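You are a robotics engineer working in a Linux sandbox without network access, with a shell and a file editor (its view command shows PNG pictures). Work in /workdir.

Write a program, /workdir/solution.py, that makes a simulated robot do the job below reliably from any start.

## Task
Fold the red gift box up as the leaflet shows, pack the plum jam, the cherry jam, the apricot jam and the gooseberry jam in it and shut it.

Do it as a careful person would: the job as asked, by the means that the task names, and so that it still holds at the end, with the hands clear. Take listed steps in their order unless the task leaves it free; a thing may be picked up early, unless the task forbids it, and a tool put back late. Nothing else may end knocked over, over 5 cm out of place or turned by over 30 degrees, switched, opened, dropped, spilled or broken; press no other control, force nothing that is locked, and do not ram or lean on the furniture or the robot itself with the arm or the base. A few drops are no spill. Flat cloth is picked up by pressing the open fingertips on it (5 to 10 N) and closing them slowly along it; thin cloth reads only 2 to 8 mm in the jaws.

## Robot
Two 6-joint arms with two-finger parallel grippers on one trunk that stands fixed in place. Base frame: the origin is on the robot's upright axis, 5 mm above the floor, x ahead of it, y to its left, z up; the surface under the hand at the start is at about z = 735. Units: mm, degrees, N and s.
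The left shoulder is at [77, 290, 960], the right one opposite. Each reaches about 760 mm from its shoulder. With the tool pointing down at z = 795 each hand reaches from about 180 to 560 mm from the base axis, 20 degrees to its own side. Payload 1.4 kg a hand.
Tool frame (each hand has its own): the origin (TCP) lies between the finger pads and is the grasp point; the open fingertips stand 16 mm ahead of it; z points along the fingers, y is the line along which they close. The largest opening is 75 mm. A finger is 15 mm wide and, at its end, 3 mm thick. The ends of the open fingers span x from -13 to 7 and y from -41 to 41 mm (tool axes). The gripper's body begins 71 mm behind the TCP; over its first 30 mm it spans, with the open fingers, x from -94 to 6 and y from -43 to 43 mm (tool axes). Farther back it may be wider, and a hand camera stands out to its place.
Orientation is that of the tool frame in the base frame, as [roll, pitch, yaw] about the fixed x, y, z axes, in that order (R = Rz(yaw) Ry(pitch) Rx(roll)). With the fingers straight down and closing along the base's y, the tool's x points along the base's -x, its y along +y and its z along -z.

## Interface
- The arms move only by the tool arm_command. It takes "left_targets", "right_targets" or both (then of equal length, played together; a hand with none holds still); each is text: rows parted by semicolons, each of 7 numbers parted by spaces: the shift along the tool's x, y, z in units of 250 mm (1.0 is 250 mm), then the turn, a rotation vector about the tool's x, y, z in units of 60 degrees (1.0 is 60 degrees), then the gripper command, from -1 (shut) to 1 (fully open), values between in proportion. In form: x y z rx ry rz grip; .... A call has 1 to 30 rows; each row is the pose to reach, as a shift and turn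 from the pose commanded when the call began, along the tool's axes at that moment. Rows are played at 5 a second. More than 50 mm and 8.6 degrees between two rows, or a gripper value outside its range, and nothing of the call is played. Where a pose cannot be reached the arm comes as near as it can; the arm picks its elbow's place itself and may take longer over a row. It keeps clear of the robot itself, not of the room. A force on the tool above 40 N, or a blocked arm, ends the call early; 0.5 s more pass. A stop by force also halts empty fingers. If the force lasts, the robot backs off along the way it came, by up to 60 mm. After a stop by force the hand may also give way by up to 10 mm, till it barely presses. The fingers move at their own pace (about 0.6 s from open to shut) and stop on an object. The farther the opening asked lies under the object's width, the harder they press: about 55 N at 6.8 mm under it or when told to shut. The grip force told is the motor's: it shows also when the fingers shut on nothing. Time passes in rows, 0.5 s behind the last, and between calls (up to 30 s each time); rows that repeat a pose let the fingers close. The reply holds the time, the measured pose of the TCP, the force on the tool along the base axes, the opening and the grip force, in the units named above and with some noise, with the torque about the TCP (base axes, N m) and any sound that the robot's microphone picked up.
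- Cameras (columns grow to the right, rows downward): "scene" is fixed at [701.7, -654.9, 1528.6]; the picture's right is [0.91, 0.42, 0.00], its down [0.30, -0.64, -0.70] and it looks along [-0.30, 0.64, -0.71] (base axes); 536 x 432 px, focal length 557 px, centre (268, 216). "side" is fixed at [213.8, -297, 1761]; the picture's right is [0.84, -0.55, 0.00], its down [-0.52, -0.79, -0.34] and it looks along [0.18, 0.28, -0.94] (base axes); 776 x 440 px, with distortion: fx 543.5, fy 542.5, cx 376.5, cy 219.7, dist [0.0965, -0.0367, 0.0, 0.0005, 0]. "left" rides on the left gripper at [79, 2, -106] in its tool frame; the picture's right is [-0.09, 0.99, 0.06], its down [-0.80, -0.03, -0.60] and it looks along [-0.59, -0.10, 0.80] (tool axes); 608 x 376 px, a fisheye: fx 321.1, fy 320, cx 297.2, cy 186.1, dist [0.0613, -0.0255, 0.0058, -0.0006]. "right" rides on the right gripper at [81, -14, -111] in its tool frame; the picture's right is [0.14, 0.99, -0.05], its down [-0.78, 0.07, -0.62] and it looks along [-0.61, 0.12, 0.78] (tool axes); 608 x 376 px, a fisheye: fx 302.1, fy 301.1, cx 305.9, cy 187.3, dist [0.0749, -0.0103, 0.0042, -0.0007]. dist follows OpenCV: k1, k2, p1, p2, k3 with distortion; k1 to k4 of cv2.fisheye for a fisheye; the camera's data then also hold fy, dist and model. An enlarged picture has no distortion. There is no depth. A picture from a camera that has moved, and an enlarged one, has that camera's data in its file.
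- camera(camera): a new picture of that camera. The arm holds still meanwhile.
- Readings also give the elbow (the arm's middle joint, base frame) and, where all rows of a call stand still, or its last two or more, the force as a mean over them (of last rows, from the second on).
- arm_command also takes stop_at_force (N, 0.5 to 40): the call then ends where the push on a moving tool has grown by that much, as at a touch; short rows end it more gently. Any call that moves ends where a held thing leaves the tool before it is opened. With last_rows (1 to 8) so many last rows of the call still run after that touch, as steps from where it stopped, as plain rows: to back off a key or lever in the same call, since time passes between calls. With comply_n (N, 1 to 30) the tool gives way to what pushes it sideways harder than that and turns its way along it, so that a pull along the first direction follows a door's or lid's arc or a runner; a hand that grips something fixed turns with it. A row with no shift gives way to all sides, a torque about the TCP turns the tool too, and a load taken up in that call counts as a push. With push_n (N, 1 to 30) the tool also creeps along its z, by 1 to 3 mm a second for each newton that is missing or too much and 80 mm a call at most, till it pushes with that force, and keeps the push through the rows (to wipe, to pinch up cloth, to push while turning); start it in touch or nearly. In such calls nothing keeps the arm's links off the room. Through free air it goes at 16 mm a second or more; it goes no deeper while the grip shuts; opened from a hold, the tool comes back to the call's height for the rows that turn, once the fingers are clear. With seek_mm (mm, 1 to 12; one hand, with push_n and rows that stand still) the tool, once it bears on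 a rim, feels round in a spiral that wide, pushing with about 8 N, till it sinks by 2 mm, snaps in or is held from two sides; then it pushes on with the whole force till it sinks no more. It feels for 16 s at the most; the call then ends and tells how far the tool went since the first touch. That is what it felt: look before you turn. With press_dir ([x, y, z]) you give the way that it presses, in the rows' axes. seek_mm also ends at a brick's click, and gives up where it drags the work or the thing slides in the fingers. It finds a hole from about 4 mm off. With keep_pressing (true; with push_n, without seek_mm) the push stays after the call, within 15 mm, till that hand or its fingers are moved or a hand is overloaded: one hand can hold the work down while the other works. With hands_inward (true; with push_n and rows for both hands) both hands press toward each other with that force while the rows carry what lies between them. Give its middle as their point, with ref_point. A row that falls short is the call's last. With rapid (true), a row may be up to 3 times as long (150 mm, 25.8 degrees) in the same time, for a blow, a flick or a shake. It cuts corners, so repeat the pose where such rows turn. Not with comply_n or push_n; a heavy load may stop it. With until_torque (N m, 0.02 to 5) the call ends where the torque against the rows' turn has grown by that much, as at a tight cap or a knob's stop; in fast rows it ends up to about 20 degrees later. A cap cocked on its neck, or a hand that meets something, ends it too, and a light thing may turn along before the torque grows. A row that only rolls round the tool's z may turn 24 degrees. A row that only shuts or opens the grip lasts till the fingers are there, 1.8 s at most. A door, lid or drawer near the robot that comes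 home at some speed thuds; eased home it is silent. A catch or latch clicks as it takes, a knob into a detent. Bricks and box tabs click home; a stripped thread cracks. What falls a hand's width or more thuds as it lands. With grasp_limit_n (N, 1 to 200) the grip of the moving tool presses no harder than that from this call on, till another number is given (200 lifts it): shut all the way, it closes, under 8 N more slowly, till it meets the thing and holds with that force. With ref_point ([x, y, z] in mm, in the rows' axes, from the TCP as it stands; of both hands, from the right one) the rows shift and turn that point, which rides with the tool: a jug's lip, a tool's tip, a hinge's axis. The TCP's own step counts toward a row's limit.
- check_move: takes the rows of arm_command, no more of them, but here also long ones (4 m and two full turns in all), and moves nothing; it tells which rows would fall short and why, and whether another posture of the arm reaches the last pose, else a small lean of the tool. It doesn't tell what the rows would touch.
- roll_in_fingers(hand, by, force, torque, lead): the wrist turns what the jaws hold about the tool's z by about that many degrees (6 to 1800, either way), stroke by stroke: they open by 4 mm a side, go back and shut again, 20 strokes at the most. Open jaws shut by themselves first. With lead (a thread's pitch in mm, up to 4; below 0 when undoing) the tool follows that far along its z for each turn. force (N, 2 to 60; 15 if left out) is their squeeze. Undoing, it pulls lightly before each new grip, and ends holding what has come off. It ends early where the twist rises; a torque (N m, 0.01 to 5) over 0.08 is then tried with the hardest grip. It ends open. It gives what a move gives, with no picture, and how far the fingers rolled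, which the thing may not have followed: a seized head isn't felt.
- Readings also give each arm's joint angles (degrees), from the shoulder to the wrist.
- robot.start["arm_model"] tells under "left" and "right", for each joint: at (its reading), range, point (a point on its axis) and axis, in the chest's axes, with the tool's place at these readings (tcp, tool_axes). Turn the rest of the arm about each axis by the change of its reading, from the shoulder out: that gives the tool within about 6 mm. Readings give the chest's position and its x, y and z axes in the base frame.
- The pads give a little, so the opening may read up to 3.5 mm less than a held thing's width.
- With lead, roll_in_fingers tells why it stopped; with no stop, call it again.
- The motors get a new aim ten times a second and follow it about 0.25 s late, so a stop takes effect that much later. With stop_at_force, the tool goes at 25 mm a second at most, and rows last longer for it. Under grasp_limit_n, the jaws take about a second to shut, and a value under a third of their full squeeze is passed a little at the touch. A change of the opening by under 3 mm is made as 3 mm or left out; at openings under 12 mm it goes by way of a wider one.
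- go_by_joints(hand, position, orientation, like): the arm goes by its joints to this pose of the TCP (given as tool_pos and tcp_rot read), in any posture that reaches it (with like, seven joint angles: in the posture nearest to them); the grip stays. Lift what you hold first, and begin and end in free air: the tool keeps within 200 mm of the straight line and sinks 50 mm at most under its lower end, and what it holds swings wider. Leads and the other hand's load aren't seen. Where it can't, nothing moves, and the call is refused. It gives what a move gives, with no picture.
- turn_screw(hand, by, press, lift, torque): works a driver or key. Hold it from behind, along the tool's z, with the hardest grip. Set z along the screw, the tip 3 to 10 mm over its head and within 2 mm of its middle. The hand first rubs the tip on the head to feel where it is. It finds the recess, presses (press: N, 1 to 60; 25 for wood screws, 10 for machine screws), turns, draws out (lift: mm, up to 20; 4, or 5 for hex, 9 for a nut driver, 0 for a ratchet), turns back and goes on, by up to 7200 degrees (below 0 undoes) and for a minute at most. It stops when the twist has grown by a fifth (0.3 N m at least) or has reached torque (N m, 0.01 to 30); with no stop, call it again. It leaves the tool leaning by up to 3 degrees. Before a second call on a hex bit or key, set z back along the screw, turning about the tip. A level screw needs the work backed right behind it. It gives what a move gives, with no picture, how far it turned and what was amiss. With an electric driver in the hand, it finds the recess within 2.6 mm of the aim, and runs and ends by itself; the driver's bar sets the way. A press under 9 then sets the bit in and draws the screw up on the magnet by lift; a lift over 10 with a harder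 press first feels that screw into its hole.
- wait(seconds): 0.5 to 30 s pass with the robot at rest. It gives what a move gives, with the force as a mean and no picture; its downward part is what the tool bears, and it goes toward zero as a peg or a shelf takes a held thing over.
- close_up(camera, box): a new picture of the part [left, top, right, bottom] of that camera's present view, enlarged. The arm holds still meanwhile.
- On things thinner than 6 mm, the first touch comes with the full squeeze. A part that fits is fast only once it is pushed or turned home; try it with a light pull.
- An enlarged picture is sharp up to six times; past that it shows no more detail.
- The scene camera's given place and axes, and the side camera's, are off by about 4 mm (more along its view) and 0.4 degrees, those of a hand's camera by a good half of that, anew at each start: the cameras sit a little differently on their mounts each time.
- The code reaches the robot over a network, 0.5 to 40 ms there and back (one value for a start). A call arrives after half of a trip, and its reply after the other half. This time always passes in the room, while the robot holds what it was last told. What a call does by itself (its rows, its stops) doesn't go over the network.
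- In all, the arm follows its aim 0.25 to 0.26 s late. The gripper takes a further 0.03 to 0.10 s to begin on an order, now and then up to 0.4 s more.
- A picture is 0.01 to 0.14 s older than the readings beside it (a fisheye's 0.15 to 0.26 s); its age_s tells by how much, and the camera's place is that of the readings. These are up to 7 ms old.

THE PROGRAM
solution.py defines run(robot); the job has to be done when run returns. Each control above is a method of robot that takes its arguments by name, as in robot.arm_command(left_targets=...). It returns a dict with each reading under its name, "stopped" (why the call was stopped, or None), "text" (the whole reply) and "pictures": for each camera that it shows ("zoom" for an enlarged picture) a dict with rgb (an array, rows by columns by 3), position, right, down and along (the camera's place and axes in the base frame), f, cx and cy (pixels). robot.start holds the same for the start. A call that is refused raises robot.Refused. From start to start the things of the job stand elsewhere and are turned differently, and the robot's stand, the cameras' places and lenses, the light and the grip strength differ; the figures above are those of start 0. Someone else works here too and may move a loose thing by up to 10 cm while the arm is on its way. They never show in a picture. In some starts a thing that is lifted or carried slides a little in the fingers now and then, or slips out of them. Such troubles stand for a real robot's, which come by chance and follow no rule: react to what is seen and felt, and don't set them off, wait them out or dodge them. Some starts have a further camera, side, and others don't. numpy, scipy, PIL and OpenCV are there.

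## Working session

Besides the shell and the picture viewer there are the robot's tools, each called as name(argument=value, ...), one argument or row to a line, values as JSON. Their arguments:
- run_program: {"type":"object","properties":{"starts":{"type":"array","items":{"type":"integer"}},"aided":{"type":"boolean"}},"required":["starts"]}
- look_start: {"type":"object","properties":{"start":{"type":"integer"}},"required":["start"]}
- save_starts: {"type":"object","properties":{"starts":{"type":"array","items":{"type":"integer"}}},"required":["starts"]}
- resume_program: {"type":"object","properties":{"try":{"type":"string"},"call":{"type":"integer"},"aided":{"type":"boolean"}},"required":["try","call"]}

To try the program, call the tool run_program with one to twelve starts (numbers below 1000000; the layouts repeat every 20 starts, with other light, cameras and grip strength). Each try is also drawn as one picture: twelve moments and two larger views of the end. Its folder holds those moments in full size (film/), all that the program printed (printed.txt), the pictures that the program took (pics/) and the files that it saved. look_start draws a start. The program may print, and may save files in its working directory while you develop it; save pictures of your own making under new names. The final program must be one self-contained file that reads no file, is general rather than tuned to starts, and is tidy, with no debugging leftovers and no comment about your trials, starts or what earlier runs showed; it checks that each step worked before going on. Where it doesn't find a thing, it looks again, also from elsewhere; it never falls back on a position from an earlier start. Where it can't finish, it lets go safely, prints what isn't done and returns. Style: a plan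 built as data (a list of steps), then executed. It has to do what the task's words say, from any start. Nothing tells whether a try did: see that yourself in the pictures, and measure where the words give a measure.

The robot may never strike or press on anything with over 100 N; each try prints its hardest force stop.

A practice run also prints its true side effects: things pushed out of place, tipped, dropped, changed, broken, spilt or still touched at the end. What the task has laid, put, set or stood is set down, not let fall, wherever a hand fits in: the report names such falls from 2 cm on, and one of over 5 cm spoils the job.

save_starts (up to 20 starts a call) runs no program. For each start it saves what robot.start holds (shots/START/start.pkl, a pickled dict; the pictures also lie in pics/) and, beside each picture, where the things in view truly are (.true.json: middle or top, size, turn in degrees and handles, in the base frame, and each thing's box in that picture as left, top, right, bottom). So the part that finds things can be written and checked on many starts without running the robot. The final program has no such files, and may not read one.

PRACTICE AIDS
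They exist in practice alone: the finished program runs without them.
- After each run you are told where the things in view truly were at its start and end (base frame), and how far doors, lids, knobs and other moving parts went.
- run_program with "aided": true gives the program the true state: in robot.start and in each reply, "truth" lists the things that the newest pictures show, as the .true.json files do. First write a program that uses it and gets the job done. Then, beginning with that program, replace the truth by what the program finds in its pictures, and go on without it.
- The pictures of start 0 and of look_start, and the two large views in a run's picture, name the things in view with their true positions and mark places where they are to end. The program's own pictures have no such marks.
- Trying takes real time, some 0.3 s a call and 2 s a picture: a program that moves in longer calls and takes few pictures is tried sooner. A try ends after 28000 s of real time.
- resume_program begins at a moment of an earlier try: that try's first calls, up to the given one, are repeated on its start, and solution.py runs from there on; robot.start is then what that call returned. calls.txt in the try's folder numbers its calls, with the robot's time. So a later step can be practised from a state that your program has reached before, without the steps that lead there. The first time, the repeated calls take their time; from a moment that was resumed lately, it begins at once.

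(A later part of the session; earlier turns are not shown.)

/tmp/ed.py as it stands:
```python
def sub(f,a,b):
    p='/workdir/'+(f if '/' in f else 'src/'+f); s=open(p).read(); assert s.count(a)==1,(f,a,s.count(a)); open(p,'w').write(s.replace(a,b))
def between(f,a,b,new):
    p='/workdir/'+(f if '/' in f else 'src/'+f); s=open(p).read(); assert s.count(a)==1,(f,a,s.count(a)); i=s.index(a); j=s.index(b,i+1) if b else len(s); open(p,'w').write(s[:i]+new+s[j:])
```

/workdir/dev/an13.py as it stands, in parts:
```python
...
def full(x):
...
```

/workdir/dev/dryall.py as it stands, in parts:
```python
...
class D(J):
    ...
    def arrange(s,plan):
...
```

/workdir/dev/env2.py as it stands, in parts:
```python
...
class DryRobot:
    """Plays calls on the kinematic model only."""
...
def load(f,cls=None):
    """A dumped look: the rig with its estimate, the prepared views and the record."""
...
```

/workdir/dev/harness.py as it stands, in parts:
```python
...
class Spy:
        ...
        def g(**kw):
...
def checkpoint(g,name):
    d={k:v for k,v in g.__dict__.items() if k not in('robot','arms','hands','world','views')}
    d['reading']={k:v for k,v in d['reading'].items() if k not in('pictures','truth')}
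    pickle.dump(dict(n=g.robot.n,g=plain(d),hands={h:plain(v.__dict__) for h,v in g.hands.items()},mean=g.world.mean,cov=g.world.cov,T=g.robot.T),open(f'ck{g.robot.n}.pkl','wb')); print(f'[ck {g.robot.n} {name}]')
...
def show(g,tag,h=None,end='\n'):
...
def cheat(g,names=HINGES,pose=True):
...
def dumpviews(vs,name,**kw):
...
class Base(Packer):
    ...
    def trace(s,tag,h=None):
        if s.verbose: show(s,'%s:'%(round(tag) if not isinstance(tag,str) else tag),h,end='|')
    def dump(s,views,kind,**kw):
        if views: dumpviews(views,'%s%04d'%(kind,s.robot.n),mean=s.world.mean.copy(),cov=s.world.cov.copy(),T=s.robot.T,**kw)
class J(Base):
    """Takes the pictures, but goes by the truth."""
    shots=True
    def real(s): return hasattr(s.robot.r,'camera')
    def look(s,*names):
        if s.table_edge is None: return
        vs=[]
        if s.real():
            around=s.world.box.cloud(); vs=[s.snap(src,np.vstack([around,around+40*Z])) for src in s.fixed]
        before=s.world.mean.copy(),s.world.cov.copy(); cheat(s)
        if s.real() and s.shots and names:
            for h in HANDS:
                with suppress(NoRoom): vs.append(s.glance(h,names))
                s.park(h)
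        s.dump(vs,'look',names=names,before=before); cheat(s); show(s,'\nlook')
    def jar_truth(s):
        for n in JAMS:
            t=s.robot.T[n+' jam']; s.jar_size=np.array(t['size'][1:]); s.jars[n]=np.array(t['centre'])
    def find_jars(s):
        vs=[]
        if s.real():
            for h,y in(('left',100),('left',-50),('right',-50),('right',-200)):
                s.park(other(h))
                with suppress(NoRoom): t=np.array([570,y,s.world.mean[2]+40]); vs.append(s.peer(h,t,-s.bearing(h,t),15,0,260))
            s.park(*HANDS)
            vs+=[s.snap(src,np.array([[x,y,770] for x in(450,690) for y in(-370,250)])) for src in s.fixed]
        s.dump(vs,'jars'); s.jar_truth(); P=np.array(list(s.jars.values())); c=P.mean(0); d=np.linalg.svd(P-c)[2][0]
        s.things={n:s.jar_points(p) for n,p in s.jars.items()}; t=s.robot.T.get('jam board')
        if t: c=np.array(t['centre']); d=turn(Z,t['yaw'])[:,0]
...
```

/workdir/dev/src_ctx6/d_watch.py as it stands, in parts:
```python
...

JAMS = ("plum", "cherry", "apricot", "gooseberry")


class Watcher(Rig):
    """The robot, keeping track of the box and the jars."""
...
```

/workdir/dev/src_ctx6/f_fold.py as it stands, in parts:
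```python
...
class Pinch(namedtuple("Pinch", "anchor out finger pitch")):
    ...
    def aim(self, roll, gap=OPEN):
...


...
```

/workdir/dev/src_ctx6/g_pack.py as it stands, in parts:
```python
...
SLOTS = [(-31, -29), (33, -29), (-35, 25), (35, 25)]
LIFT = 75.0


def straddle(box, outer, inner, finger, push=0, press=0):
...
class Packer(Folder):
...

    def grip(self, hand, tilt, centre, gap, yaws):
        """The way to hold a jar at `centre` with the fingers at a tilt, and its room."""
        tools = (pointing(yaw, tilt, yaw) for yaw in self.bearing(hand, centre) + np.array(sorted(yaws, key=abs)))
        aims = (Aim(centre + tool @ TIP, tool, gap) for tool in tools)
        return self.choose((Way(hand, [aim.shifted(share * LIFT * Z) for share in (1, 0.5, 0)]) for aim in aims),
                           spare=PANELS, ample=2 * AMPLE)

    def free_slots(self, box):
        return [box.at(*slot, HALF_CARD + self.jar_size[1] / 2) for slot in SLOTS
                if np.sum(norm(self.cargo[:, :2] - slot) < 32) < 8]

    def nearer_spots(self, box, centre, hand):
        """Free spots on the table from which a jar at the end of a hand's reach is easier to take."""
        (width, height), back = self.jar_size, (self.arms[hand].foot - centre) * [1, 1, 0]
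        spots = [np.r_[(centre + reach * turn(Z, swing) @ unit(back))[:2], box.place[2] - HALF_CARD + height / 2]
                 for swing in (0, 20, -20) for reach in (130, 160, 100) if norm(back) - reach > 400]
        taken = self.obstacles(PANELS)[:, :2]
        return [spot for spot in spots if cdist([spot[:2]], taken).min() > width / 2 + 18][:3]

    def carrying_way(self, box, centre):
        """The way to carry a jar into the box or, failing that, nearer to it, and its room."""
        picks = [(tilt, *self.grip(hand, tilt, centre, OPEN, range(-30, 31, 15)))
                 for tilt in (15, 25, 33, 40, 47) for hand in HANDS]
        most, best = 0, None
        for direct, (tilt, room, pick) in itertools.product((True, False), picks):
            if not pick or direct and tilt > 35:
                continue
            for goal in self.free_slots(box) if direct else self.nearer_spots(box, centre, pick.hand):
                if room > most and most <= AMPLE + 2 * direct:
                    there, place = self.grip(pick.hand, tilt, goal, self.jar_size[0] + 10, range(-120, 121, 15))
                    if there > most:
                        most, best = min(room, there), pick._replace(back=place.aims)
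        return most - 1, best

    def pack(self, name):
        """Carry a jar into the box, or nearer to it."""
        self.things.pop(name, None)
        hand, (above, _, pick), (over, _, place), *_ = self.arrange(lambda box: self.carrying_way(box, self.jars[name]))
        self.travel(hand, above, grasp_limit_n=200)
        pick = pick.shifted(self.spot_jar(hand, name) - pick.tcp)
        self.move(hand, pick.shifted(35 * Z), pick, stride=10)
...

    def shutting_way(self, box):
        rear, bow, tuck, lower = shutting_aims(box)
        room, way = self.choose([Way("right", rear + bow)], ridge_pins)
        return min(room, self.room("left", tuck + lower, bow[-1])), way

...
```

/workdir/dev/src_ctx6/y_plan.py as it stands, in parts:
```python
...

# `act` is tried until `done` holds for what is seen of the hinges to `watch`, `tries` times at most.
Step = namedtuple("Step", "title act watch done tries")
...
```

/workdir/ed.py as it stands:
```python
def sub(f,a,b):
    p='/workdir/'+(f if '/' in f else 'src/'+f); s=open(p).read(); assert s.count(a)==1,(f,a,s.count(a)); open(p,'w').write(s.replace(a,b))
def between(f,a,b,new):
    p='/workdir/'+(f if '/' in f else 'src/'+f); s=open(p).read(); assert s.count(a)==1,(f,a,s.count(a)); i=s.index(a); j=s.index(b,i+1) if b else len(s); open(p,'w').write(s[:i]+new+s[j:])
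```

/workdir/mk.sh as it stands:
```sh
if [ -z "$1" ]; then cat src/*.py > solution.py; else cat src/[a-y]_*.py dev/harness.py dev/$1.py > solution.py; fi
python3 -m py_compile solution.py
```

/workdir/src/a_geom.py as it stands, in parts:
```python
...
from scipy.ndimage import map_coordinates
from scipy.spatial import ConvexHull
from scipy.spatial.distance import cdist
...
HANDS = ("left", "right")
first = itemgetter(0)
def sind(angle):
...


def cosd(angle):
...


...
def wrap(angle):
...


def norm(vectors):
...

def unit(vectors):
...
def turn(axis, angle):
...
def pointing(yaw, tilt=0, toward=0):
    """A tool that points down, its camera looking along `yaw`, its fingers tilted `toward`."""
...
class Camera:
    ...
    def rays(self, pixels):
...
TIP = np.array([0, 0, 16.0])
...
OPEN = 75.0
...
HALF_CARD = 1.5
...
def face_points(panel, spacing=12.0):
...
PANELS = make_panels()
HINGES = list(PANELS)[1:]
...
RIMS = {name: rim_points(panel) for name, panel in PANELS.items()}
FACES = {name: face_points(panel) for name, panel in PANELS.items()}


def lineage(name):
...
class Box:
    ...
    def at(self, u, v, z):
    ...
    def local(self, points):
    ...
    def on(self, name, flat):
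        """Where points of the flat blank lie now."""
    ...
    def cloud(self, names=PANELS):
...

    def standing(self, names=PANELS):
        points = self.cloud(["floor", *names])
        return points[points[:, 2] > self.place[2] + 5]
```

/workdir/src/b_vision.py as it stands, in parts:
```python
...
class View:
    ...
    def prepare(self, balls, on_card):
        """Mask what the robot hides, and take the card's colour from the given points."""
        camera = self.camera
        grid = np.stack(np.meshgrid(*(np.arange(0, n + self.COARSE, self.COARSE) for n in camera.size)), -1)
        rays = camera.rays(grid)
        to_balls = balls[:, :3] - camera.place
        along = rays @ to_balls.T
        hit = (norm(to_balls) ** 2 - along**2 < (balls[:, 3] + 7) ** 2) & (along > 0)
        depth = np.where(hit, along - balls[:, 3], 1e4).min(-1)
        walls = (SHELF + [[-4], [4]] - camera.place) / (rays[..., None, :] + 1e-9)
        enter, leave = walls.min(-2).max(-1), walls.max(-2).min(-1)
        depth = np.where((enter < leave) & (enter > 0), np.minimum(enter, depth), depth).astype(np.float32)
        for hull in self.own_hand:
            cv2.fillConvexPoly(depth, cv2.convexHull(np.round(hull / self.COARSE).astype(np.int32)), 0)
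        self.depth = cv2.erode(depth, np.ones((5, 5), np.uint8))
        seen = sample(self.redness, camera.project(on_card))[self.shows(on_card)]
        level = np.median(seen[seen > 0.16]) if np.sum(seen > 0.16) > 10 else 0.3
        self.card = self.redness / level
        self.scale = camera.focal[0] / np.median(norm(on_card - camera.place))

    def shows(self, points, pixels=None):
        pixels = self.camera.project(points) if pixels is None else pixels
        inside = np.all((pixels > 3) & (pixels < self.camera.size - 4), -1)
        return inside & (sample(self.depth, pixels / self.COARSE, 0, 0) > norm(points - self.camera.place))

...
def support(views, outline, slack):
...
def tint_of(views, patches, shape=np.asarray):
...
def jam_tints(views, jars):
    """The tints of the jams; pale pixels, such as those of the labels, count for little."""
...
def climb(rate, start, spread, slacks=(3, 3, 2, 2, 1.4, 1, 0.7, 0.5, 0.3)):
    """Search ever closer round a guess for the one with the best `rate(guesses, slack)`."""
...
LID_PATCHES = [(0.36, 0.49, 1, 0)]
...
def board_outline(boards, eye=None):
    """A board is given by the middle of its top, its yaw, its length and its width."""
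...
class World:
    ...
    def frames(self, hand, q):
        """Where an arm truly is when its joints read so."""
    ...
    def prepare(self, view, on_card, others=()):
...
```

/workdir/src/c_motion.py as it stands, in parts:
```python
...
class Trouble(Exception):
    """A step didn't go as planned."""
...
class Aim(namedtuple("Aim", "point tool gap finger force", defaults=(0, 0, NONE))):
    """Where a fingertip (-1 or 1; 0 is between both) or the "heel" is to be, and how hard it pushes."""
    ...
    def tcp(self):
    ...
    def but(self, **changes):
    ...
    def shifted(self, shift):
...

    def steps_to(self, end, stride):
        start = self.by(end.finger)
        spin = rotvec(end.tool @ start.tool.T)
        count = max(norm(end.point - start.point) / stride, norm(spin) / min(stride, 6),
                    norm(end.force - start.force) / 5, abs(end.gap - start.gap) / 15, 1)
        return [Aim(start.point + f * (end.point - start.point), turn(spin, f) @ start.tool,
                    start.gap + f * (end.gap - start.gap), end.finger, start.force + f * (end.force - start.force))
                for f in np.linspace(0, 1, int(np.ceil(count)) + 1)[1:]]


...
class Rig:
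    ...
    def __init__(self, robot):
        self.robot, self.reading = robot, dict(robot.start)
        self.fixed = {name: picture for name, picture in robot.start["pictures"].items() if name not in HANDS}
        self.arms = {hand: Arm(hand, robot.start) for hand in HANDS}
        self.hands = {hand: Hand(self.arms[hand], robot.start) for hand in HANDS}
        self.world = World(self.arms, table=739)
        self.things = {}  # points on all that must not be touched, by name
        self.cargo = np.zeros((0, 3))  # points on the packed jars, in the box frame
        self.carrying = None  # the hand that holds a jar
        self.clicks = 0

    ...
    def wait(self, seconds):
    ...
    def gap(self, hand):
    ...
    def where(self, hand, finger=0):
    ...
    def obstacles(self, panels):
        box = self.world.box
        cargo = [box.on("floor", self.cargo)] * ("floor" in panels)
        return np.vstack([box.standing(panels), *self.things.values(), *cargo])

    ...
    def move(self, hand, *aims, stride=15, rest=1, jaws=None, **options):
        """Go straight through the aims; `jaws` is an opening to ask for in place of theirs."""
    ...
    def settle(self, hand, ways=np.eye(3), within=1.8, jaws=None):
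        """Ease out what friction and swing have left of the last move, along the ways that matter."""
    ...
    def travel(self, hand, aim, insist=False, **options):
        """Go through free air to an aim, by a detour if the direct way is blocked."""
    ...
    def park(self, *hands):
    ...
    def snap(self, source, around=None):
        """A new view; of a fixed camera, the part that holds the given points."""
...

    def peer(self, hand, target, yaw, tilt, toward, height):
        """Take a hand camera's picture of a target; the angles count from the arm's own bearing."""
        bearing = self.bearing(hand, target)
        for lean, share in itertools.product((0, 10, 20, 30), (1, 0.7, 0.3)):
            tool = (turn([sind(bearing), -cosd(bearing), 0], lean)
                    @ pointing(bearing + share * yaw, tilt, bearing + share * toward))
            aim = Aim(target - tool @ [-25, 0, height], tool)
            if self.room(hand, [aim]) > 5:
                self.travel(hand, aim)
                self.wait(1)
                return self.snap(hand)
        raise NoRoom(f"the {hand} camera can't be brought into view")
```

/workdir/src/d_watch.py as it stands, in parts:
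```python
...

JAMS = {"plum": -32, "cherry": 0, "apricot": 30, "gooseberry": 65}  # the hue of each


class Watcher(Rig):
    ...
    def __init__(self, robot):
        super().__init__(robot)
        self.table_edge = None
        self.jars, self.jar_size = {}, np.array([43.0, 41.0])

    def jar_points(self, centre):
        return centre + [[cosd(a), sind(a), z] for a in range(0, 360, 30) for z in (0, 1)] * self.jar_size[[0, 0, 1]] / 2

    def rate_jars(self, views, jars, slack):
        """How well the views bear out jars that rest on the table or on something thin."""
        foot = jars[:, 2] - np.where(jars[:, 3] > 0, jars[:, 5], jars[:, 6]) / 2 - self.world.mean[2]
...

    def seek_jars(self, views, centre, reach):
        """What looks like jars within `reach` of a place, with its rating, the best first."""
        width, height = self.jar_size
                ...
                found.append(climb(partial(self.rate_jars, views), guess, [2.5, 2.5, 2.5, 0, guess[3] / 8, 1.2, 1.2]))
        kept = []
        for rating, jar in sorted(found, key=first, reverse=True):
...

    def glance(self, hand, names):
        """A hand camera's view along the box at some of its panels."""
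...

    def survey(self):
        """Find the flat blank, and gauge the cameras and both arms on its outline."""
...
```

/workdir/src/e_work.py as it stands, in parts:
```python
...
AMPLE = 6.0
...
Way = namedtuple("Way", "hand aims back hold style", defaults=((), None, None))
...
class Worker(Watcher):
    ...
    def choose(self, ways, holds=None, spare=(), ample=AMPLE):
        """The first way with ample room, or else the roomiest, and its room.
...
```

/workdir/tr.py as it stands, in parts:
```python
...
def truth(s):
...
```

```bash
cd /workdir && cat > /tmp/e5.py <<'EOF'
exec(open('/workdir/ed.py').read())
F='a_geom.py'
sub(F,'from scipy.spatial import ConvexHull','from scipy.optimize import linear_sum_assignment\nfrom scipy.spatial import ConvexHull')
sub(F,'''FACES = {name: face_points(panel) for name, panel in PANELS.items()}
''','''FACES = {name: face_points(panel) for name, panel in PANELS.items()}
BOUNDS = {name: ConvexHull(panel.outline).equations for name, panel in PANELS.items()}
''')
sub(F,'''    def standing(''','''    def hit(self, eye, rays, names=PANELS):
        """How far rays go till they meet a panel."""
        reach = np.full(rays.shape[:-1], 1e4)
        for name in names:
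            axes, origin = self.frames[name]
            start, ways = (eye - origin) @ axes, rays @ axes
            far = -start[2] / (ways[..., 2] + 1e-9)
            flat = start[:2] + far[..., None] * ways[..., :2]
            inside = np.all(flat @ BOUNDS[name][:, :2].T + BOUNDS[name][:, 2] < 1, -1)
            reach = np.where(inside & (far > 0), np.minimum(far, reach), reach)
        return reach

    def standing(''')
F='b_vision.py'
sub(F,'rays = camera.rays(grid)','rays = self.rays = camera.rays(grid)')
sub(F,'''    def shows(''','''    def hide(self, box):
        self.depth = np.minimum(self.depth, box.hit(self.camera.place, self.rays) + 10)

    def shows(''')
F='d_watch.py'
sub(F,'JAMS = {"plum": -32, "cherry": 0, "apricot": 30, "gooseberry": 65}  # the hue of each\n',
'''JAMS = ("plum", "cherry", "apricot", "gooseberry")
JAM_TINTS = np.array([0.27, 0.52, 0.54, 0.38]) * np.exp(1j * np.radians([-22, 1, 29, 66]))
TABLE = np.array(list(itertools.product(range(180, 721, 5), range(-450, 401, 5))), float)
''')
between(F,'    def jar_points','    def rate_jars','')
between(F,'    def seek_jars','        kept = []','''    def seek_jars(self, views, spots):
        """What looks like jars at some spots of the table, with its rating, the best first."""
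        width, height = self.jar_size
        cells = np.c_[spots, np.tile([self.world.mean[2] + height / 2, 0, 0, width, height], (len(spots), 1))]
        cells, found = cells[tint_of(views, partial(on_jars, LID_PATCHES, cells), abs) > 0.1], []
        for poses in ([(-1, 0, 0), (6, 0, 0)], [((width - height) / 2, 90, heading) for heading in range(0, 360, 30)]):
            jars = cells + np.pad(poses, ((0, 0), (2, 2)))[:, None]
            ratings = np.array([self.rate_jars(views, each, 3) for each in jars])
            cells = cells[np.argsort(ratings.max(0))[-1500:]]
            for _ in range(min(8, len(cells))):
                guess = jars.reshape(-1, 7)[ratings.argmax()]
                ratings[norm((jars - guess)[..., :2]) < 15] = -1
                found.append(climb(partial(self.rate_jars, views), guess, [2.5, 2.5, 2.5, 0, guess[3] / 8, 1.2, 1.2]))
''')
between(F,'    def glance','    def survey','''    def name_jars(self, views, spots):
        """The jams that are seen at some spots, told apart by their tints."""
        seen = [(rating, jar) for rating, jar in self.seek_jars(views, spots) if rating > 0.24]
        if not seen:
            return {}
        ratings, jars = map(np.array, zip(*seen))
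        merit = ratings[:, None] - 0.7 * abs(jam_tints(views, jars)[:, None] - JAM_TINTS)
        return {JAMS[k]: jars[i] for i, k in zip(*linear_sum_assignment(-np.maximum(merit, 0.19))) if merit[i, k] > 0.2}

    def overview(self, targets):
        """Views of some places on the table, by the fixed cameras and by both hands."""
        targets = np.c_[targets, np.full(len(targets), self.world.mean[2] + 30)]
        views = [self.snap(source, np.vstack([targets - [90, 90, 0], targets + [90, 90, 0]])) for source in self.fixed]
        for hand in HANDS:
            for target in targets:
                with suppress(Trouble):
                    views.append(self.peer(hand, target, 0, 0, 0, 230, 90))
            self.park(hand)
        for view in views:
            self.world.prepare(view, targets)
        return views

    def find_jars(self):
        """Look for the jams where they last were and in the box, and failing that all over the table."""
        box = self.world.box
        places = np.array([jar[:2] for jar in self.jars.values()] + [box.place[:2]])
        apart = places[~np.triu(cdist(places, places) < 110, 1).any(1)]
        near = (apart, TABLE[cdist(TABLE, places).min(1) < 120])
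        wide = ([(x, y) for x, y in ((560, 150), (560, -50), (560, -250), (380, -200), (380, 100))], TABLE)
        for targets, spots in [near, wide] if self.jars else [wide]:
            views = self.overview(targets)
            for view in views:
                view.hide(box)
            self.jars = self.name_jars(views, spots)
            self.note_jars()
            if len(self.jars) == len(JAMS):
                break
        else:
            raise Trouble("not all of the jams are in sight")
        if "board" not in self.things:
            self.jar_size = np.mean([jar[5:] for jar in self.jars.values()], 0)
            self.find_board(views)

    def find_board(self, views):
        places = np.array([jar[:2] for jar in self.jars.values()])
        boards = np.array([(*middle + [cosd(yaw) * along, sind(yaw) * along], self.world.mean[2] + 6, yaw, 322, 65)
                           for place in places for middle in place + [[-8, 0], [-4, 0], [0, 0], [4, 0], [8, 0]]
                           for yaw in np.arange(40, 140, 1.5) for along in range(-140, 141, 10)])

        def rate(guesses, slack):
            return support(views, partial(board_outline, guesses), slack) - norm(guesses[:, 4:] - [322, 65]) / 500

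        _, board = climb(rate, boards[rate(boards, 3).argmax()], [3, 5, 0, 1, 6, 2])
        self.things["board"] = np.vstack(board_outline(board * [[1] * 6, [1] * 5 + [0]])[0])

    def is_packed(self, name):
        return name in self.jars and all(abs(self.world.box.local(self.jars[name][:3])) < [78, 60, 36])

    def note_jars(self):
        """Enter the jars as things to keep off, or as the box's cargo."""
        self.cargo = self.cargo[:0]
        for name, jar in self.jars.items():
            drum = np.array([[cosd(a), sind(a), z] for a in range(0, 360, 30) for z in (0, 1)])
            self.things[name] = jar[:3] + drum * self.jar_size[[0, 0, 1]] / 2
            if self.is_packed(name):
                self.cargo = np.vstack([self.cargo, self.world.box.local(self.things.pop(name))])

    def spot_jar(self, hand, name):
        """Check from just above a jar that it is still there, and tell where exactly."""
        self.wait(0.6)
        view, jar = self.snap(hand), self.jars[name]
        self.world.prepare(view, jar[None, :3])
        view.hide(self.world.box)
        rating, seen = climb(partial(self.rate_jars, [view]), jar, [3, 3, 0, 0, jar[3] / 20, 0, 0])
        if rating < 0.22 or norm((seen - jar)[:2]) > 14:
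            raise Trouble(f"the {name} jam has moved")
        return seen[:3]

    def glance(self, hand, names):
        """A hand camera's view along the box; it favours the given panels if they lie on its half."""
        box, side = self.world.box, self.arms[hand].signs[0]
        _, v, z = box.local(box.cloud(names or ["floor"]).mean(0))
        target = box.at(0, 0.8 * v if side * v > 0 else 0, z / 2)
        along = box.yaw - 90 * side - self.bearing(hand, target)
        return self.peer(hand, target, along, 10, along, 230, 80)

''')
F='c_motion.py'
sub(F,'toward, height):','toward, height, ahead=25):')
sub(F,'Aim(target - tool @ [-25, 0, height], tool)\n            if self.room(hand, [aim]) > 5:','Aim(target - tool @ [-ahead, 0, height], tool, OPEN)\n            if self.room(hand, [aim]) > 5 and cdist([aim.point], self.obstacles(PANELS)).min(initial=99) > 70:')
sub(F,'itertools.product((0, 10, 20, 30), (1, 0.7, 0.3))','itertools.product((0, 10, 20, 30, 40), (1, 0.7, 0.3))')
F='g_pack.py'
sub(F,'''LIFT = 75.0
''','''LIFT = 75.0
TILTS = (15, 25, 33, 40, 47)
''')
between(F,'    def grip(','    def shutting_way','''    def grip(self, hand, tilt, centre, gap, yaws):
        """The way to hold a jar at `centre` with the fingers at a tilt, and its room; its style is the yaw."""
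        bearing = self.bearing(hand, centre)
        tools = ((yaw, pointing(yaw, tilt, yaw)) for yaw in sorted(yaws, key=lambda yaw: abs(wrap(yaw - bearing))))
        ways = (Way(hand, [Aim(centre + tool @ TIP + share * LIFT * Z, tool, gap) for share in (1, 0.5, 0)], style=yaw)
                for yaw, tool in tools)
        return self.choose(ways, spare=PANELS, ample=2 * AMPLE)

    def free_slots(self, box, *_):
        return [box.at(*slot, HALF_CARD + self.jar_size[1] / 2) for slot in SLOTS
                if np.sum(norm(self.cargo[:, :2] - slot) < 32) < 8]

    def free_spots(self, box, centre, hand, reaches=(130, 160, 100), nearest=400):
        """Spots on the table between a jar and a hand's arm."""
        (width, height), back = self.jar_size, (self.arms[hand].foot - centre) * [1, 1, 0]
        spots = [np.r_[(centre + reach * turn(Z, swing) @ unit(back))[:2], box.place[2] - HALF_CARD + height / 2]
                 for swing in (0, 20, -20) for reach in reaches if norm(back) - reach > nearest]
        taken = self.obstacles(PANELS)[:, :2]
        return [spot for spot in spots if cdist([spot[:2]], taken).min() > width / 2 + 18][:4]

    def carries(self, jar, hand):
        """The tilt and the yaws to take a jar with, the tilt to set it down with, and where; the best first."""
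        tilt, heading = jar[3:5]
        if not tilt:
            yaws = self.bearing(hand, jar[:3]) + np.arange(-30, 31, 15)
            return ([(tilt, yaws, tilt, self.free_slots) for tilt in TILTS[:3]]
                    + [(tilt, yaws, tilt, self.free_spots) for tilt in TILTS])
        anywhere = partial(self.free_spots, reaches=(120, 170, 220, 70, 0), nearest=300)
        return ([(before, [heading + about], after, goals) for goals in (self.free_slots, anywhere)
                 for before, about, after in ((47, 180, -30), (40, 180, -33), (-30, 0, 47))]
                + [(tilt, heading + np.arange(0, 360, 90), tilt, anywhere) for tilt in TILTS])

    def carrying_way(self, box, jar):
        """The way to carry a jar into the box, and its room.

        One that is too far away is first brought nearer; one that has fallen over is stood up,
        or laid down with its lid toward the arm.
        """
        most, best = 0, None
        for choices in zip(*(self.carries(jar, hand) for hand in HANDS)):
            for hand, (before, yaws, after, goals) in zip(HANDS, choices):
                room, pick = self.grip(hand, before, jar[:3], OPEN, yaws)
                if best and best.style != (goals == self.free_slots, before == after) and most > 3:
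                    return most - 1, best
                for goal in goals(box, jar[:3], hand) if room > most else ():
                    bearing = self.bearing(hand, goal)
                    turns = [yaw for yaw in bearing + np.arange(-120, 121, 15)
                             if not jar[3] or before != after or cosd(jar[4] + yaw - pick.style - bearing) < -0.1]
                    there, place = self.grip(hand, after, goal, self.jar_size[0] + 10, turns)
                    if min(room, there) > most:
                        most = min(room, there)
                        best = pick._replace(back=place.aims, style=(goals == self.free_slots, before == after))
                    if most > AMPLE + 2:
                        return most - 1, best
        return most - 1, best

    def pack(self, name):
        """Carry a jar into the box, or to where it is easier to take; if it can't be set down there, put it back."""
        if name not in self.jars:
            raise Trouble(f"the {name} jam isn't in sight")
        self.things.pop(name, None)
        hand, (above, _, pick), (over, _, place), *_ = self.arrange(lambda box: self.carrying_way(box, self.jars[name]))
        self.travel(hand, above, grasp_limit_n=200)
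        pick = pick.shifted(self.spot_jar(hand, name) - pick.tcp)
        self.move(hand, pick.shifted(35 * Z), pick, stride=10)
        self.settle(hand)
        self.move(hand, pick, jaws=0, rest=4)
        if not self.jar_size.min() - 8 < self.gap(hand) < self.jar_size.max() + 6:
            raise Trouble(f"the {name} jam isn't between the fingers")
        self.carrying = hand
        try:
            self.move(hand, pick.shifted(LIFT * Z).but(gap=place.gap), jaws=0)
            self.set_down(hand, place)
            self.jars[name][:3] = place.tcp
        finally:
            if self.carrying:
                self.set_down(hand, pick, insist=True)

    def set_down(self, hand, place, insist=False):
        self.travel(hand, place.shifted(LIFT * Z), insist, jaws=0)
        self.move(hand, place.shifted(40 * Z), jaws=0)
        self.settle(hand, jaws=0)
        self.move(hand, place.shifted(15 * Z), jaws=0, stride=6)
        blocked = self.where(hand).tcp[2] > place.tcp[2] + 27 and not insist
        if not blocked:
            self.move(hand, place.but(force=-2 * Z), jaws=0, stride=4, rest=2)
            self.trace("down", hand)
            self.carrying = None
            self.move(hand, place, rest=2)
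        self.move(hand, place.shifted(LIFT * Z), jaws=0 if blocked else None)
        if blocked:
            raise Trouble("something is in the jar's way")

''')
EOF
python3 /tmp/e5.py; cat dev/dryall.py; cat dev/da.sh
```

```text
# dry run of the whole plan with idealised outcomes
exec(open('/workdir/dev/env2.py').read()); exec(open('/workdir/dev/harness.py').read())
def checkpoint(*a): pass
class D(J):
    verbose=False
    def st(s,**k):
        for n,v in k.items(): n=n.replace('_',' '); s.robot.T['red gift box '+TN.get(n,n)]={'now':v}
    def look(s,*n): cheat(s)
    def gap(s,h): return s.jar_size[0] if s.__dict__.get('pk') else 60.
    def where(s,h,finger=0): return s.hands[h].aim.by(finger)
    def survey(s): s.park(*HANDS); cheat(s); s.world.mean[2]=s.robot.box().place[2]; s.table_edge=s.world.box.cloud()[:,0].min()-8
    def slide(s,pose):
        sw=s.sliding_ways; L=[]; s.sliding_ways=lambda b,p:(L.append(p),sw(b,p))[1]; super().slide(pose); del s.sliding_ways; pose=L[-1]; t=s.robot.T['red gift box']; t['centre'][:2]=pose[:2]; t['yaw']=pose[2]+180; s.log.append('slide(%d,%d,%d)'%tuple(pose))
    def arrange(s,plan):
        w=super().arrange(plan); s.log.append('%s%d'%(w.hand[0],plan(s.world.box)[0])); return w
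    def raise_side(s,n): a=s.world[n]; super().raise_side(n); s.st(**{n:28 if a<10 else 65 if a<40 else 87})
    def fold_ear(s,n): super().fold_ear(n); s.st(**{n:80})
    def raise_front(s): a=s.world['inner']; super().raise_front(); s.st(inner=11) if a<5 else s.st(front=52,top=30,inner=21)
    def lock_front(s): super().lock_front(); s.st(front=90,top=90,inner=90,left_side=90,right_side=90,left_front_ear=90,right_front_ear=90)
    def crease(s,n): super().crease(n); s.st(**{n:98})
    def raise_back(s): a=s.world['flap']; super().raise_back(); s.st(flap=18) if a<5 else s.st(back=45,lid=24)
    def fold_wing(s,n): a=s.world[n]; super().fold_wing(n); a<45 and s.st(**{n:60})
    def fold_flap(s): super().fold_flap(); s.st(flap=49)
    def pack(s,n): s.pk=1; super().pack(n)
    def shut(s): super().shut(); s.st(back=90,lid=90,flap=90)
import io,contextlib
for n in map(int,sys.argv[1:]):
    r=DryRobot(n); g=r.g=D(Spy(r)); g.robot.T=truth(n); g.log=[]; t0=time.time()
    for k,step in enumerate(PLAN):
        g.log.append('|%d'%k); o=io.StringIO()
        with contextlib.redirect_stdout(o): ok=carry_out(g,step._replace(tries=3))
        g.log+=list({l.split(': ',1)[1] for l in o.getvalue().split('\n') if l.startswith(step.title)})
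        if not ok: g.log.append('FAIL'); break
    print(n,'%.0fs'%(time.time()-t0),' '.join(x for x in g.log if not re.fullmatch(r'[lr]([6-9]|\d\d)',x)),flush=True)
def per(ways,holds=None,spare=(),n=6):
    for w in itertools.islice(ways,n):
        A=[*w.aims,*w.back]; print(w.hand[0],[int(g.room_alone(w.hand,[a],spare)) for a in A])
        if holds:
            H=sorted([(int(min(g.room_alone(other(w.hand),[h,h.shifted(60*Z)]),g.room(w.hand,A,h))),k,h) for k,h in enumerate(holds(g.world.box,other(w.hand)))])[-1]; print('   hold',H[:2],int(g.room_alone(other(w.hand),[H[2],H[2].shifted(60*Z)])),[int(g.room(w.hand,[a],H[2])) for a in A])
export OMP_NUM_THREADS=1 OPENBLAS_NUM_THREADS=1
(python3 dev/dryall.py 0 1 2 3 4 5 6 7 8 9 > /tmp/a.txt 2>&1 & python3 dev/dryall.py 10 11 12 13 14 15 16 17 18 19 > /tmp/b.txt 2>&1; wait); cat /tmp/a.txt /tmp/b.txt | sed -E 's/(\|[0-9]+ )+(\|[0-9]+)/\2/g; s/slide//g' | cut -c1-420
```

```bash
cd /workdir && cat > /tmp/e6.py <<'EOF'
exec(open('/workdir/ed.py').read())
F='d_watch.py'
sub(F,'self.jars, self.jar_size = {}, np.array([43.0, 41.0])','self.jars, self.jar_size = {}, np.array([43.0, 41.0])  # those that aren\'t packed yet')
sub(F,'''            self.jars = self.name_jars(views, spots)
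            self.note_jars()
            if len(self.jars) == len(JAMS):''','''            self.note_jars(self.name_jars(views, spots))
            if len(self.jars) + len(self.cargo) == len(JAMS):''')
sub(F,'[near, wide] if self.jars else [wide]','[near, wide] if "board" in self.things else [wide]')
between(F,'    def is_packed','    def spot_jar','''    def note_jars(self, seen):
        """Enter jars as things to keep off, or as the box's cargo; packed ones may be out of sight."""
        box, self.jars = self.world.box, {}
        drum = np.array([[cosd(a), sind(a), z] for a in range(0, 360, 30) for z in (0, 1)]) * self.jar_size[[0, 0, 1]] / 2
        for name, jar in seen.items():
            if all(abs(box.local(jar[:3])) < [78, 60, 36]):
                self.cargo[name] = box.local(jar[:3]) + drum
                self.things.pop(name, None)
            elif name not in self.cargo:
                self.jars[name], self.things[name] = jar, jar[:3] + drum

''')
sub(F,'[(x, y) for x, y in ((560, 150), (560, -50), (560, -250), (380, -200), (380, 100))]','[(560, 150), (560, -50), (560, -250), (380, -200), (380, 100)]')
F='c_motion.py'
sub(F,'self.cargo = np.zeros((0, 3))  #','self.cargo = {}  #')
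sub(F,'[box.on("floor", self.cargo)] * ("floor" in panels)','[box.on("floor", points) for points in self.cargo.values() if "floor" in panels]')
sub('g_pack.py','if np.sum(norm(self.cargo[:, :2] - slot) < 32) < 8]','if all(norm(points.mean(0)[:2] - slot) > self.jar_size[0] for points in self.cargo.values())]')
F='y_plan.py'
between(F,'# `act` is tried','def run','''# `act` and `look` take turns till `done` holds, `tries` times at most; the steps it `needs` must still hold.
Step = namedtuple("Step", "title act look done tries needs", defaults=(3, ()))


def fold(title, act, hinge, least, *also, **options):
    return Step(title, act, [do("look", hinge, *also)], lambda job: job.world[hinge] > least, **options)


def pack(name):
    return Step(f"pack the {name} jam", do("pack", name), [do("look"), do("find_jars")], lambda job: name in job.cargo, 9)


BACK = fold("raise the back wall", do("raise_back"), "back", 30, "lid", "flap", tries=6)
WINGS = [fold(f"fold the {side} wing in", do("fold_wing", f"{side} wing"), f"{side} wing", 86, "back", "lid",
              tries=6, needs=[BACK]) for side in HANDS]
FLAP = fold("fold the flap in", do("fold_flap"), "flap", 38, "back", "lid", needs=[BACK])
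PLAN = [
    Step("find the blank", do("survey"), [], lambda job: job.table_edge is not None),
    Step("find the jams", do("find_jars"), [], lambda job: len(job.jars) == len(JAMS)),
    *(fold(f"raise the {side} side", do("raise_side", f"{side} side"), f"{side} side", 80,
           f"{side} front ear", f"{side} back ear", tries=10) for side in HANDS),
    *(fold(f"fold the {side} {end} ear in", do("fold_ear", f"{side} {end} ear"), f"{side} {end} ear", 68, f"{side} side")
      for end in ("front", "back") for side in HANDS),
    fold("raise the front wall", do("raise_front"), "front", 35, "top", "inner", tries=7),
    fold("roll the front wall over till it locks", do("lock_front"), "front", 80, "top", "inner", tries=6),
    *(fold(f"crease the {side} back ear", do("crease", f"{side} back ear"), f"{side} back ear", 91) for side in HANDS),
    BACK,
    *WINGS,
    FLAP,
    *map(pack, JAMS),
    fold("shut the lid", do("shut"), "lid", 82, "back", "flap", "left wing", "right wing",
         tries=4, needs=[BACK, *WINGS, FLAP]),
]


def carry_out(job, step):
    """Try a step till it is seen to be done; every try ends with the hands clear."""
    for _ in range(step.tries):
        if step.done(job) or not all(carry_out(job, need) for need in step.needs):
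            break
        for part in (step.act, do("let_go"), *step.look):
            try:
                part(job)
            except Trouble as trouble:
                print(f"{step.title}: {trouble}")
    return step.done(job)


''')
H='dev/harness.py'
between(H,'    def dump(s','def steps','''    def dump(s,views,kind,**kw):
        if views: dumpviews(views,'%s%04d'%(kind,s.robot.n),mean=s.world.mean.copy(),cov=s.world.cov.copy(),T=s.robot.T,bias=s.__dict__.get('bias',np.zeros(4)),things=s.things,cargo=s.cargo,jars=s.jars,jar_size=s.jar_size,**kw)
    def real(s): return hasattr(s.robot.r,'camera')
    def survey(s):
        super().survey()
        if s.robot.T: b=s.robot.box(); s.bias=s.world.mean[:4]-np.r_[b.place,b.yaw]; print('bias',s.bias); show(s,'')
    def name_jars(s,views,spots):
        s.dump(views,'jars',spots=spots); r=super().name_jars(views,spots); T=s.robot.T
        print('jars',len(views),*['%s%s%s'%(n[0],(j[:3]-(s.bias[:3]+T[n+' jam']['centre'] if T else 0)).round().astype(int).tolist(),'L'*int(j[3]>0)+'!'*int(bool(T) and abs(j[3]-T[n+' jam']['tilt'])>20)) for n,j in r.items()]); return r
    def find_board(s,views):
        super().find_board(views); t=s.robot.T.get('jam board')
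        if t: P=(s.things['board']-t['centre'])@turn(Z,t['yaw']); print('board',P.min(0)[:2],P.max(0)[:2],t['size'])
    def snap(s,*a):
        v=s.last=super().snap(*a); return v
    def spot_jar(s,h,n):
        try: p=super().spot_jar(h,n)
        finally: s.dump([s.last],'spot',jar=n)
        if s.robot.T: print('spot',h,p-s.bias[:3]-s.robot.T[n+' jam']['centre'],end=' ')
        return p
class J(Base):
    """Takes the pictures, but goes by the truth."""
    def look(s,*names):
        around=s.world.box.cloud(); vs=[s.snap(src,np.vstack([around,around+40*Z])) for src in s.fixed]
        before=s.world.mean.copy(),s.world.cov.copy(); cheat(s)
        for h in HANDS:
            with suppress(NoRoom): vs.append(s.glance(h,names))
            s.park(h)
        s.dump(vs,'look',names=names,before=before); cheat(s); show(s,'\\nlook')
''')
sub(H,"'world','views')","'world','views','last')")
D='dev/dryall.py'
sub(D,"def pack(s,n): s.pk=1; super().pack(n)","""def pack(s,n): s.pk=1; super().pack(n); s.robot.T[n+' jam']['centre']=s.jars[n][:3]
    def spot_jar(s,h,n): return s.jars[n][:3]
    def find_jars(s):
        T=s.robot.T; s.jar_size=np.array(T['plum jam']['size'][1:]); s.note_jars({n:np.r_[T[n+' jam']['centre'],0,0,s.jar_size] for n in JAMS}); t=T.get('jam board')
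        if t: s.things['board']=np.vstack(board_outline(np.r_[t['centre'],t['yaw'],t['size'][:2]]*[[1]*6,[1]*5+[0]])[0])+4*Z""")
sub(D,"pose=L[-1];","pose=L[-1] if L else np.r_[s.world.box.pose[:2],pose[2]];")
EOF
python3 /tmp/e6.py; time sh dev/da.sh | cut -c1-260
```

```text
Traceback (most recent call last):
  File "/workdir/dev/dryall.py", line 35, in <module>
    with contextlib.redirect_stdout(o): ok=carry_out(g,step._replace(tries=3))
                                           ~~~~~~~~~^^^^^^^^^^^^^^^^^^^^^^^^^^
  File "/workdir/src/y_plan.py", line 45, in carry_out
    part(job)
    ~~~~^^^^^
  File "/workdir/dev/dryall.py", line 22, in fold_wing
    def fold_wing(s,n): a=s.world[n]; super().fold_wing(n); a<45 and s.st(**{n:60})
                                      ~~~~~~~~~~~~~~~~~^^^
  File "/workdir/src/f_fold.py", line 255, in fold_wing
    self.crease(name, firm_pins)
    ~~~~~~~~~~~^^^^^^^^^^^^^^^^^
TypeError: D.crease() takes 2 positional arguments but 3 were given
Traceback (most recent call last):
  File "/workdir/dev/dryall.py", line 35, in <module>
    with contextlib.redirect_stdout(o): ok=carry_out(g,step._replace(tries=3))
                                           ~~~~~~~~~^^^^^^^^^^^^^^^^^^^^^^^^^^
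  File "/workdir/src/y_plan.py", line 45, in carry_out
    part(job)
    ~~~~^^^^^
  File "/workdir/dev/dryall.py", line 22, in fold_wing
    def fold_wing(s,n): a=s.world[n]; super().fold_wing(n); a<45 and s.st(**{n:60})
                                      ~~~~~~~~~~~~~~~~~^^^
  File "/workdir/src/f_fold.py", line 255, in fold_wing
    self.crease(name, firm_pins)
    ~~~~~~~~~~~^^^^^^^^^^^^^^^^^
TypeError: D.crease() takes 2 positional arguments but 3 were given
real	0m12.282s
user	0m20.763s
sys	0m0.197s
```

```bash
cd /workdir && sed -i 's/def crease(s,n): super().crease(n)/def crease(s,n,*a): super().crease(n,*a)/' dev/dryall.py && sed -i "s/s.log.append('%s%d'%(w.hand\[0\],plan(s.world.box)\[0\]))/s.log.append('%s%d'%(w.hand[0],plan(s.world.box)[0])+'R'*int(bool(w.hold) and s.world['back']>30 and s.world['right wing']<80 and w.hold.force[2]==-20))/" dev/dryall.py && time sh dev/da.sh | sed -E 's/ [lr][3-5]\b//g; s/(\|[0-9]+ )+(\|[0-9]+)/\2/g' | cut -c1-220
```

```text
Traceback (most recent call last):
  File "/workdir/dev/dryall.py", line 35, in <module>
    with contextlib.redirect_stdout(o): ok=carry_out(g,step._replace(tries=3))
                                           ~~~~~~~~~^^^^^^^^^^^^^^^^^^^^^^^^^^
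  File "/workdir/src/y_plan.py", line 45, in carry_out
    part(job)
    ~~~~^^^^^
  File "/workdir/dev/dryall.py", line 24, in pack
    def pack(s,n): s.pk=1; super().pack(n); s.robot.T[n+' jam']['centre']=s.jars[n][:3]
                           ~~~~~~~~~~~~^^^
  File "/workdir/src/g_pack.py", line 101, in pack
    hand, (above, _, pick), (over, _, place), *_ = self.arrange(lambda box: self.carrying_way(box, self.jars[name]))
                                                   ~~~~~~~~~~~~^^^^^^^^^^^^^^^^^^^^^^^^^^^^^^^^^^^^^^^^^^^^^^^^^^^^^
  File "/workdir/dev/dryall.py", line 15, in arrange
    w=super().arrange(plan); s.log.append('%s%d'%(w.hand[0],plan(s.world.box)[0])+'R'*int(bool(w.hold) and s.world['back']>30 and s.world['right wing']<80 and w.hold.force[2]==-20)); return w
  File "/workdir/src/e_work.py", line 81, in arrange
    for pose, wanted in self.poses():
                        ~~~~~~~~~~^^
  File "/workdir/src/e_work.py", line 68, in poses
    now = min(0, self.clearance(box))
                 ~~~~~~~~~~~~~~^^^^^
  File "/workdir/src/e_work.py", line 61, in clearance
    return min(cdist(box.cloud(), self.obstacles(())).min() - 14, box.place[0] - self.table_edge - 70)
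               ~~~~~~~~~~~~~~~~~~~~~~~~~~~~~~~~~~~~~~~~~~^^
ValueError: zero-size array to reduction operation minimum which has no identity
Traceback (most recent call last):
  File "/workdir/dev/dryall.py", line 35, in <module>
    with contextlib.redirect_stdout(o): ok=carry_out(g,step._replace(tries=3))
                                           ~~~~~~~~~^^^^^^^^^^^^^^^^^^^^^^^^^^
  File "/workdir/src/y_plan.py", line 45, in carry_out
    part(job)
    ~~~~^^^^^
  File "/workdir/dev/dryall.py", line 24, in pack
    def pack(s,n): s.pk=1; super().pack(n); s.robot.T[n+' jam']['centre']=s.jars[n][:3]
                           ~~~~~~~~~~~~^^^
  File "/workdir/src/g_pack.py", line 101, in pack
    hand, (above, _, pick), (over, _, place), *_ = self.arrange(lambda box: self.carrying_way(box, self.jars[name]))
                                                   ~~~~~~~~~~~~^^^^^^^^^^^^^^^^^^^^^^^^^^^^^^^^^^^^^^^^^^^^^^^^^^^^^
  File "/workdir/dev/dryall.py", line 15, in arrange
    w=super().arrange(plan); s.log.append('%s%d'%(w.hand[0],plan(s.world.box)[0])+'R'*int(bool(w.hold) and s.world['back']>30 and s.world['right wing']<80 and w.hold.force[2]==-20)); return w
  File "/workdir/src/e_work.py", line 81, in arrange
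    for pose, wanted in self.poses():
                        ~~~~~~~~~~^^
  File "/workdir/src/e_work.py", line 68, in poses
    now = min(0, self.clearance(box))
                 ~~~~~~~~~~~~~~^^^^^
  File "/workdir/src/e_work.py", line 61, in clearance
    return min(cdist(box.cloud(), self.obstacles(())).min() - 14, box.place[0] - self.table_edge - 70)
               ~~~~~~~~~~~~~~~~~~~~~~~~~~~~~~~~~~~~~~~~~~^^
ValueError: zero-size array to reduction operation minimum which has no identity
real	0m16.469s
user	0m29.331s
sys	0m0.071s
```

```bash
cd /workdir && sed -i 's/self.obstacles(())).min() - 14/self.obstacles(())).min(initial=99) - 14/' src/e_work.py && time sh dev/da.sh | sed -E 's/ [lr][3-5]\b//g; s/(\|[0-9]+ )+(\|[0-9]+)/\2/g' | cut -c1-200 | head -24; cat > dev/an46.py <<'EOF'
sys_argv=1
import sys; sys.argv=['x']; exec(open('/workdir/dev/dryall.py').read())
r=DryRobot(2); g=r.g=D(Spy(r)); g.robot.T=truth(2); g.survey(); g.find_jars(); w=g.world
w.mean[[0,1,3]]=361,-15,-6
for n in HINGES: w.mean[w.slot[n]]={'back':42,'lid':24,'flap':50}.get(n,92)
g.things.pop('plum')
for x,y in((500,0),(550,80),(560,-42),(560,-200),(620,150)):
    o=''
    for h in range(0,360,45):
        room,way=g.carrying_way(w.box,np.array([x,y,w.mean[2]+19,90,h,41,43.])); o+=' %s'%('--' if not way else way.hand[0]+{(True,False):'BOX',(False,False):'up',(False,True):'lay'}[way.style]+'%d'%room)
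    print(x,y,o)
EOF
python3 dev/an46.py 2>&1 | tail -6
```

```text
0 17s |2 (324,86,0) (361,-15,0) |3 (361,-15,-6) |20
1 18s |2 (309,-135,-6) (331,-15,-6) |3 (331,-15,-12) (361,-15,-12) |4 l2 |9 (361,-15,-6) |20
2 14s |2 (361,-15,-6) |13 r1 |20
3 16s |3 (318,-25,-6) (361,-15,-6) |4 l1 |20
4 13s |2 (304,98,-6) (361,-15,-6) |20
5 14s |2 (335,-51,-6) |3 (361,-15,-6) |20
6 13s |2 (398,-44,-6) (361,-15,-6) |20
7 13s |2 (341,108,-6) (361,-15,-6) |13 (361,-15,-12) |20
8 13s |2 (361,-15,-6) |16 r2 |19 r2 |20
9 14s |2 (355,-14,-6) |3 r0 |20
10 13s |2 (323,-49,-6) (361,-15,-6) |13 r0 |20
11 19s |2 (284,-33,-6) (376,-15,-6) r1 |9 l1 |13 (361,-15,-6) |20
12 18s |2 (312,-80,-6) (361,-55,-6) |9 (361,-55,0) |13 (361,-15,-6) r2 |20
13 13s |2 (421,-75,-6) (361,-15,-6) |13 r0 |20
14 12s |2 (361,-15,-6) |4 l0 |18 l2 |20
15 14s |2 (361,-15,-6) |19 r2 |20
16 13s |9 (386,-31,-6) (361,-15,-6) |20
17 30s |2 (361,-15,-6) |10 r2 |13 r0 |17 (346,-95,-18) |18 (361,-15,-6) |20
18 12s |2 (361,-15,-6) |20
19 13s |2 (297,-62,-6) (361,-15,-6) |13 r1 |20
500 0  llay9 llay1 llay13 llay1 rBOX3 llay1 llay19 llay1
550 80  llay9 llay22 lBOX9 lup10 rBOX3 llay22 llay25 llay9
560 -42  rlay9 llay0 rlay14 rlay13 rBOX5 rBOX3 rBOX5 rlay13
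560 -200  rlay9 rlay9 rlay9 rlay12 rlay12 rBOX5 rBOX5 rlay9
620 150  llay1 llay28 llay28 lup10 lup10 lBOX8 llay28 llay10
real	2m38.168s
user	5m1.181s
sys	0m0.155s
```

```bash
cd /workdir && cat > /tmp/e7.py <<'EOF'
exec(open('/workdir/ed.py').read())
sub('g_pack.py','''                    turns = [yaw for yaw in bearing + np.arange(-120, 121, 15)
                             if not jar[3] or before != after or cosd(jar[4] + yaw - pick.style - bearing) < -0.1]
''','''                    turns = bearing + np.arange(-120, 121, 15)
                    if jar[3] and before == after:
                        turns = turns[np.argsort(cosd(jar[4] + turns - pick.style - bearing))[:6]]
''')
EOF
python3 /tmp/e7.py; sh mk.sh x7; cat > dev/an47.py <<'EOF'
exec(open('/workdir/dev/env2.py').read())
for f in sorted(glob.glob('/workdir/runs/070*/jars*.pkl')):
    g,vs,d=load(f); T=d['T']; t0=time.time(); g.note_jars(g.name_jars(vs,TABLE)); t1=time.time(); g.find_board(vs); t=T['jam board']; P=(g.things['board']-t['centre']-d['bias'][:3])@turn(Z,t['yaw'])
    print({n[0]:int(norm(j[:3]-T[n+' jam']['centre']-d['bias'][:3])) for n,j in g.jars.items()},P.min(0)[:2],P.max(0)[:2],t['size'],'%.0f %.0f'%(t1-t0,time.time()-t1))
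EOF
python3 dev/an47.py
```

```text
{'a': 0, 'g': 0, 'c': 1, 'p': 0} [-155.8  -35.1] [159.5  36.5] [309.0, 69.0, 8.0] 5 4
{'a': 1, 'g': 1, 'p': 2, 'c': 2} [-161.3  -31.9] [162.4  30.5] [323.0, 59.0, 8.0] 5 4
{'p': 2, 'a': 1, 'g': 0, 'c': 1} [-151.7  -31.4] [168.2  31.3] [335.0, 63.0, 8.0] 5 5
{'p': 3, 'a': 3, 'c': 3, 'g': 1} [-164.7  -31.9] [166.4  30.6] [332.0, 61.0, 8.0] 5 5
{'p': 1, 'c': 2, 'a': 0, 'g': 4} [-160.3  -35.7] [156.   34.6] [312.0, 69.0, 8.0] 5 5
{'p': 1, 'a': 2, 'g': 1, 'c': 2} [-156.   -33.2] [152.8  33.5] [308.0, 66.0, 9.0] 5 5
{'c': 2, 'p': 3, 'a': 3, 'g': 1} [-168.2  -35.7] [157.1  35.6] [339.0, 68.0, 8.0] 6 5
{'c': 1, 'p': 1, 'g': 0, 'a': 1} [-168.1  -34.4] [167.  33.] [335.0, 65.0, 8.0] 6 5
```

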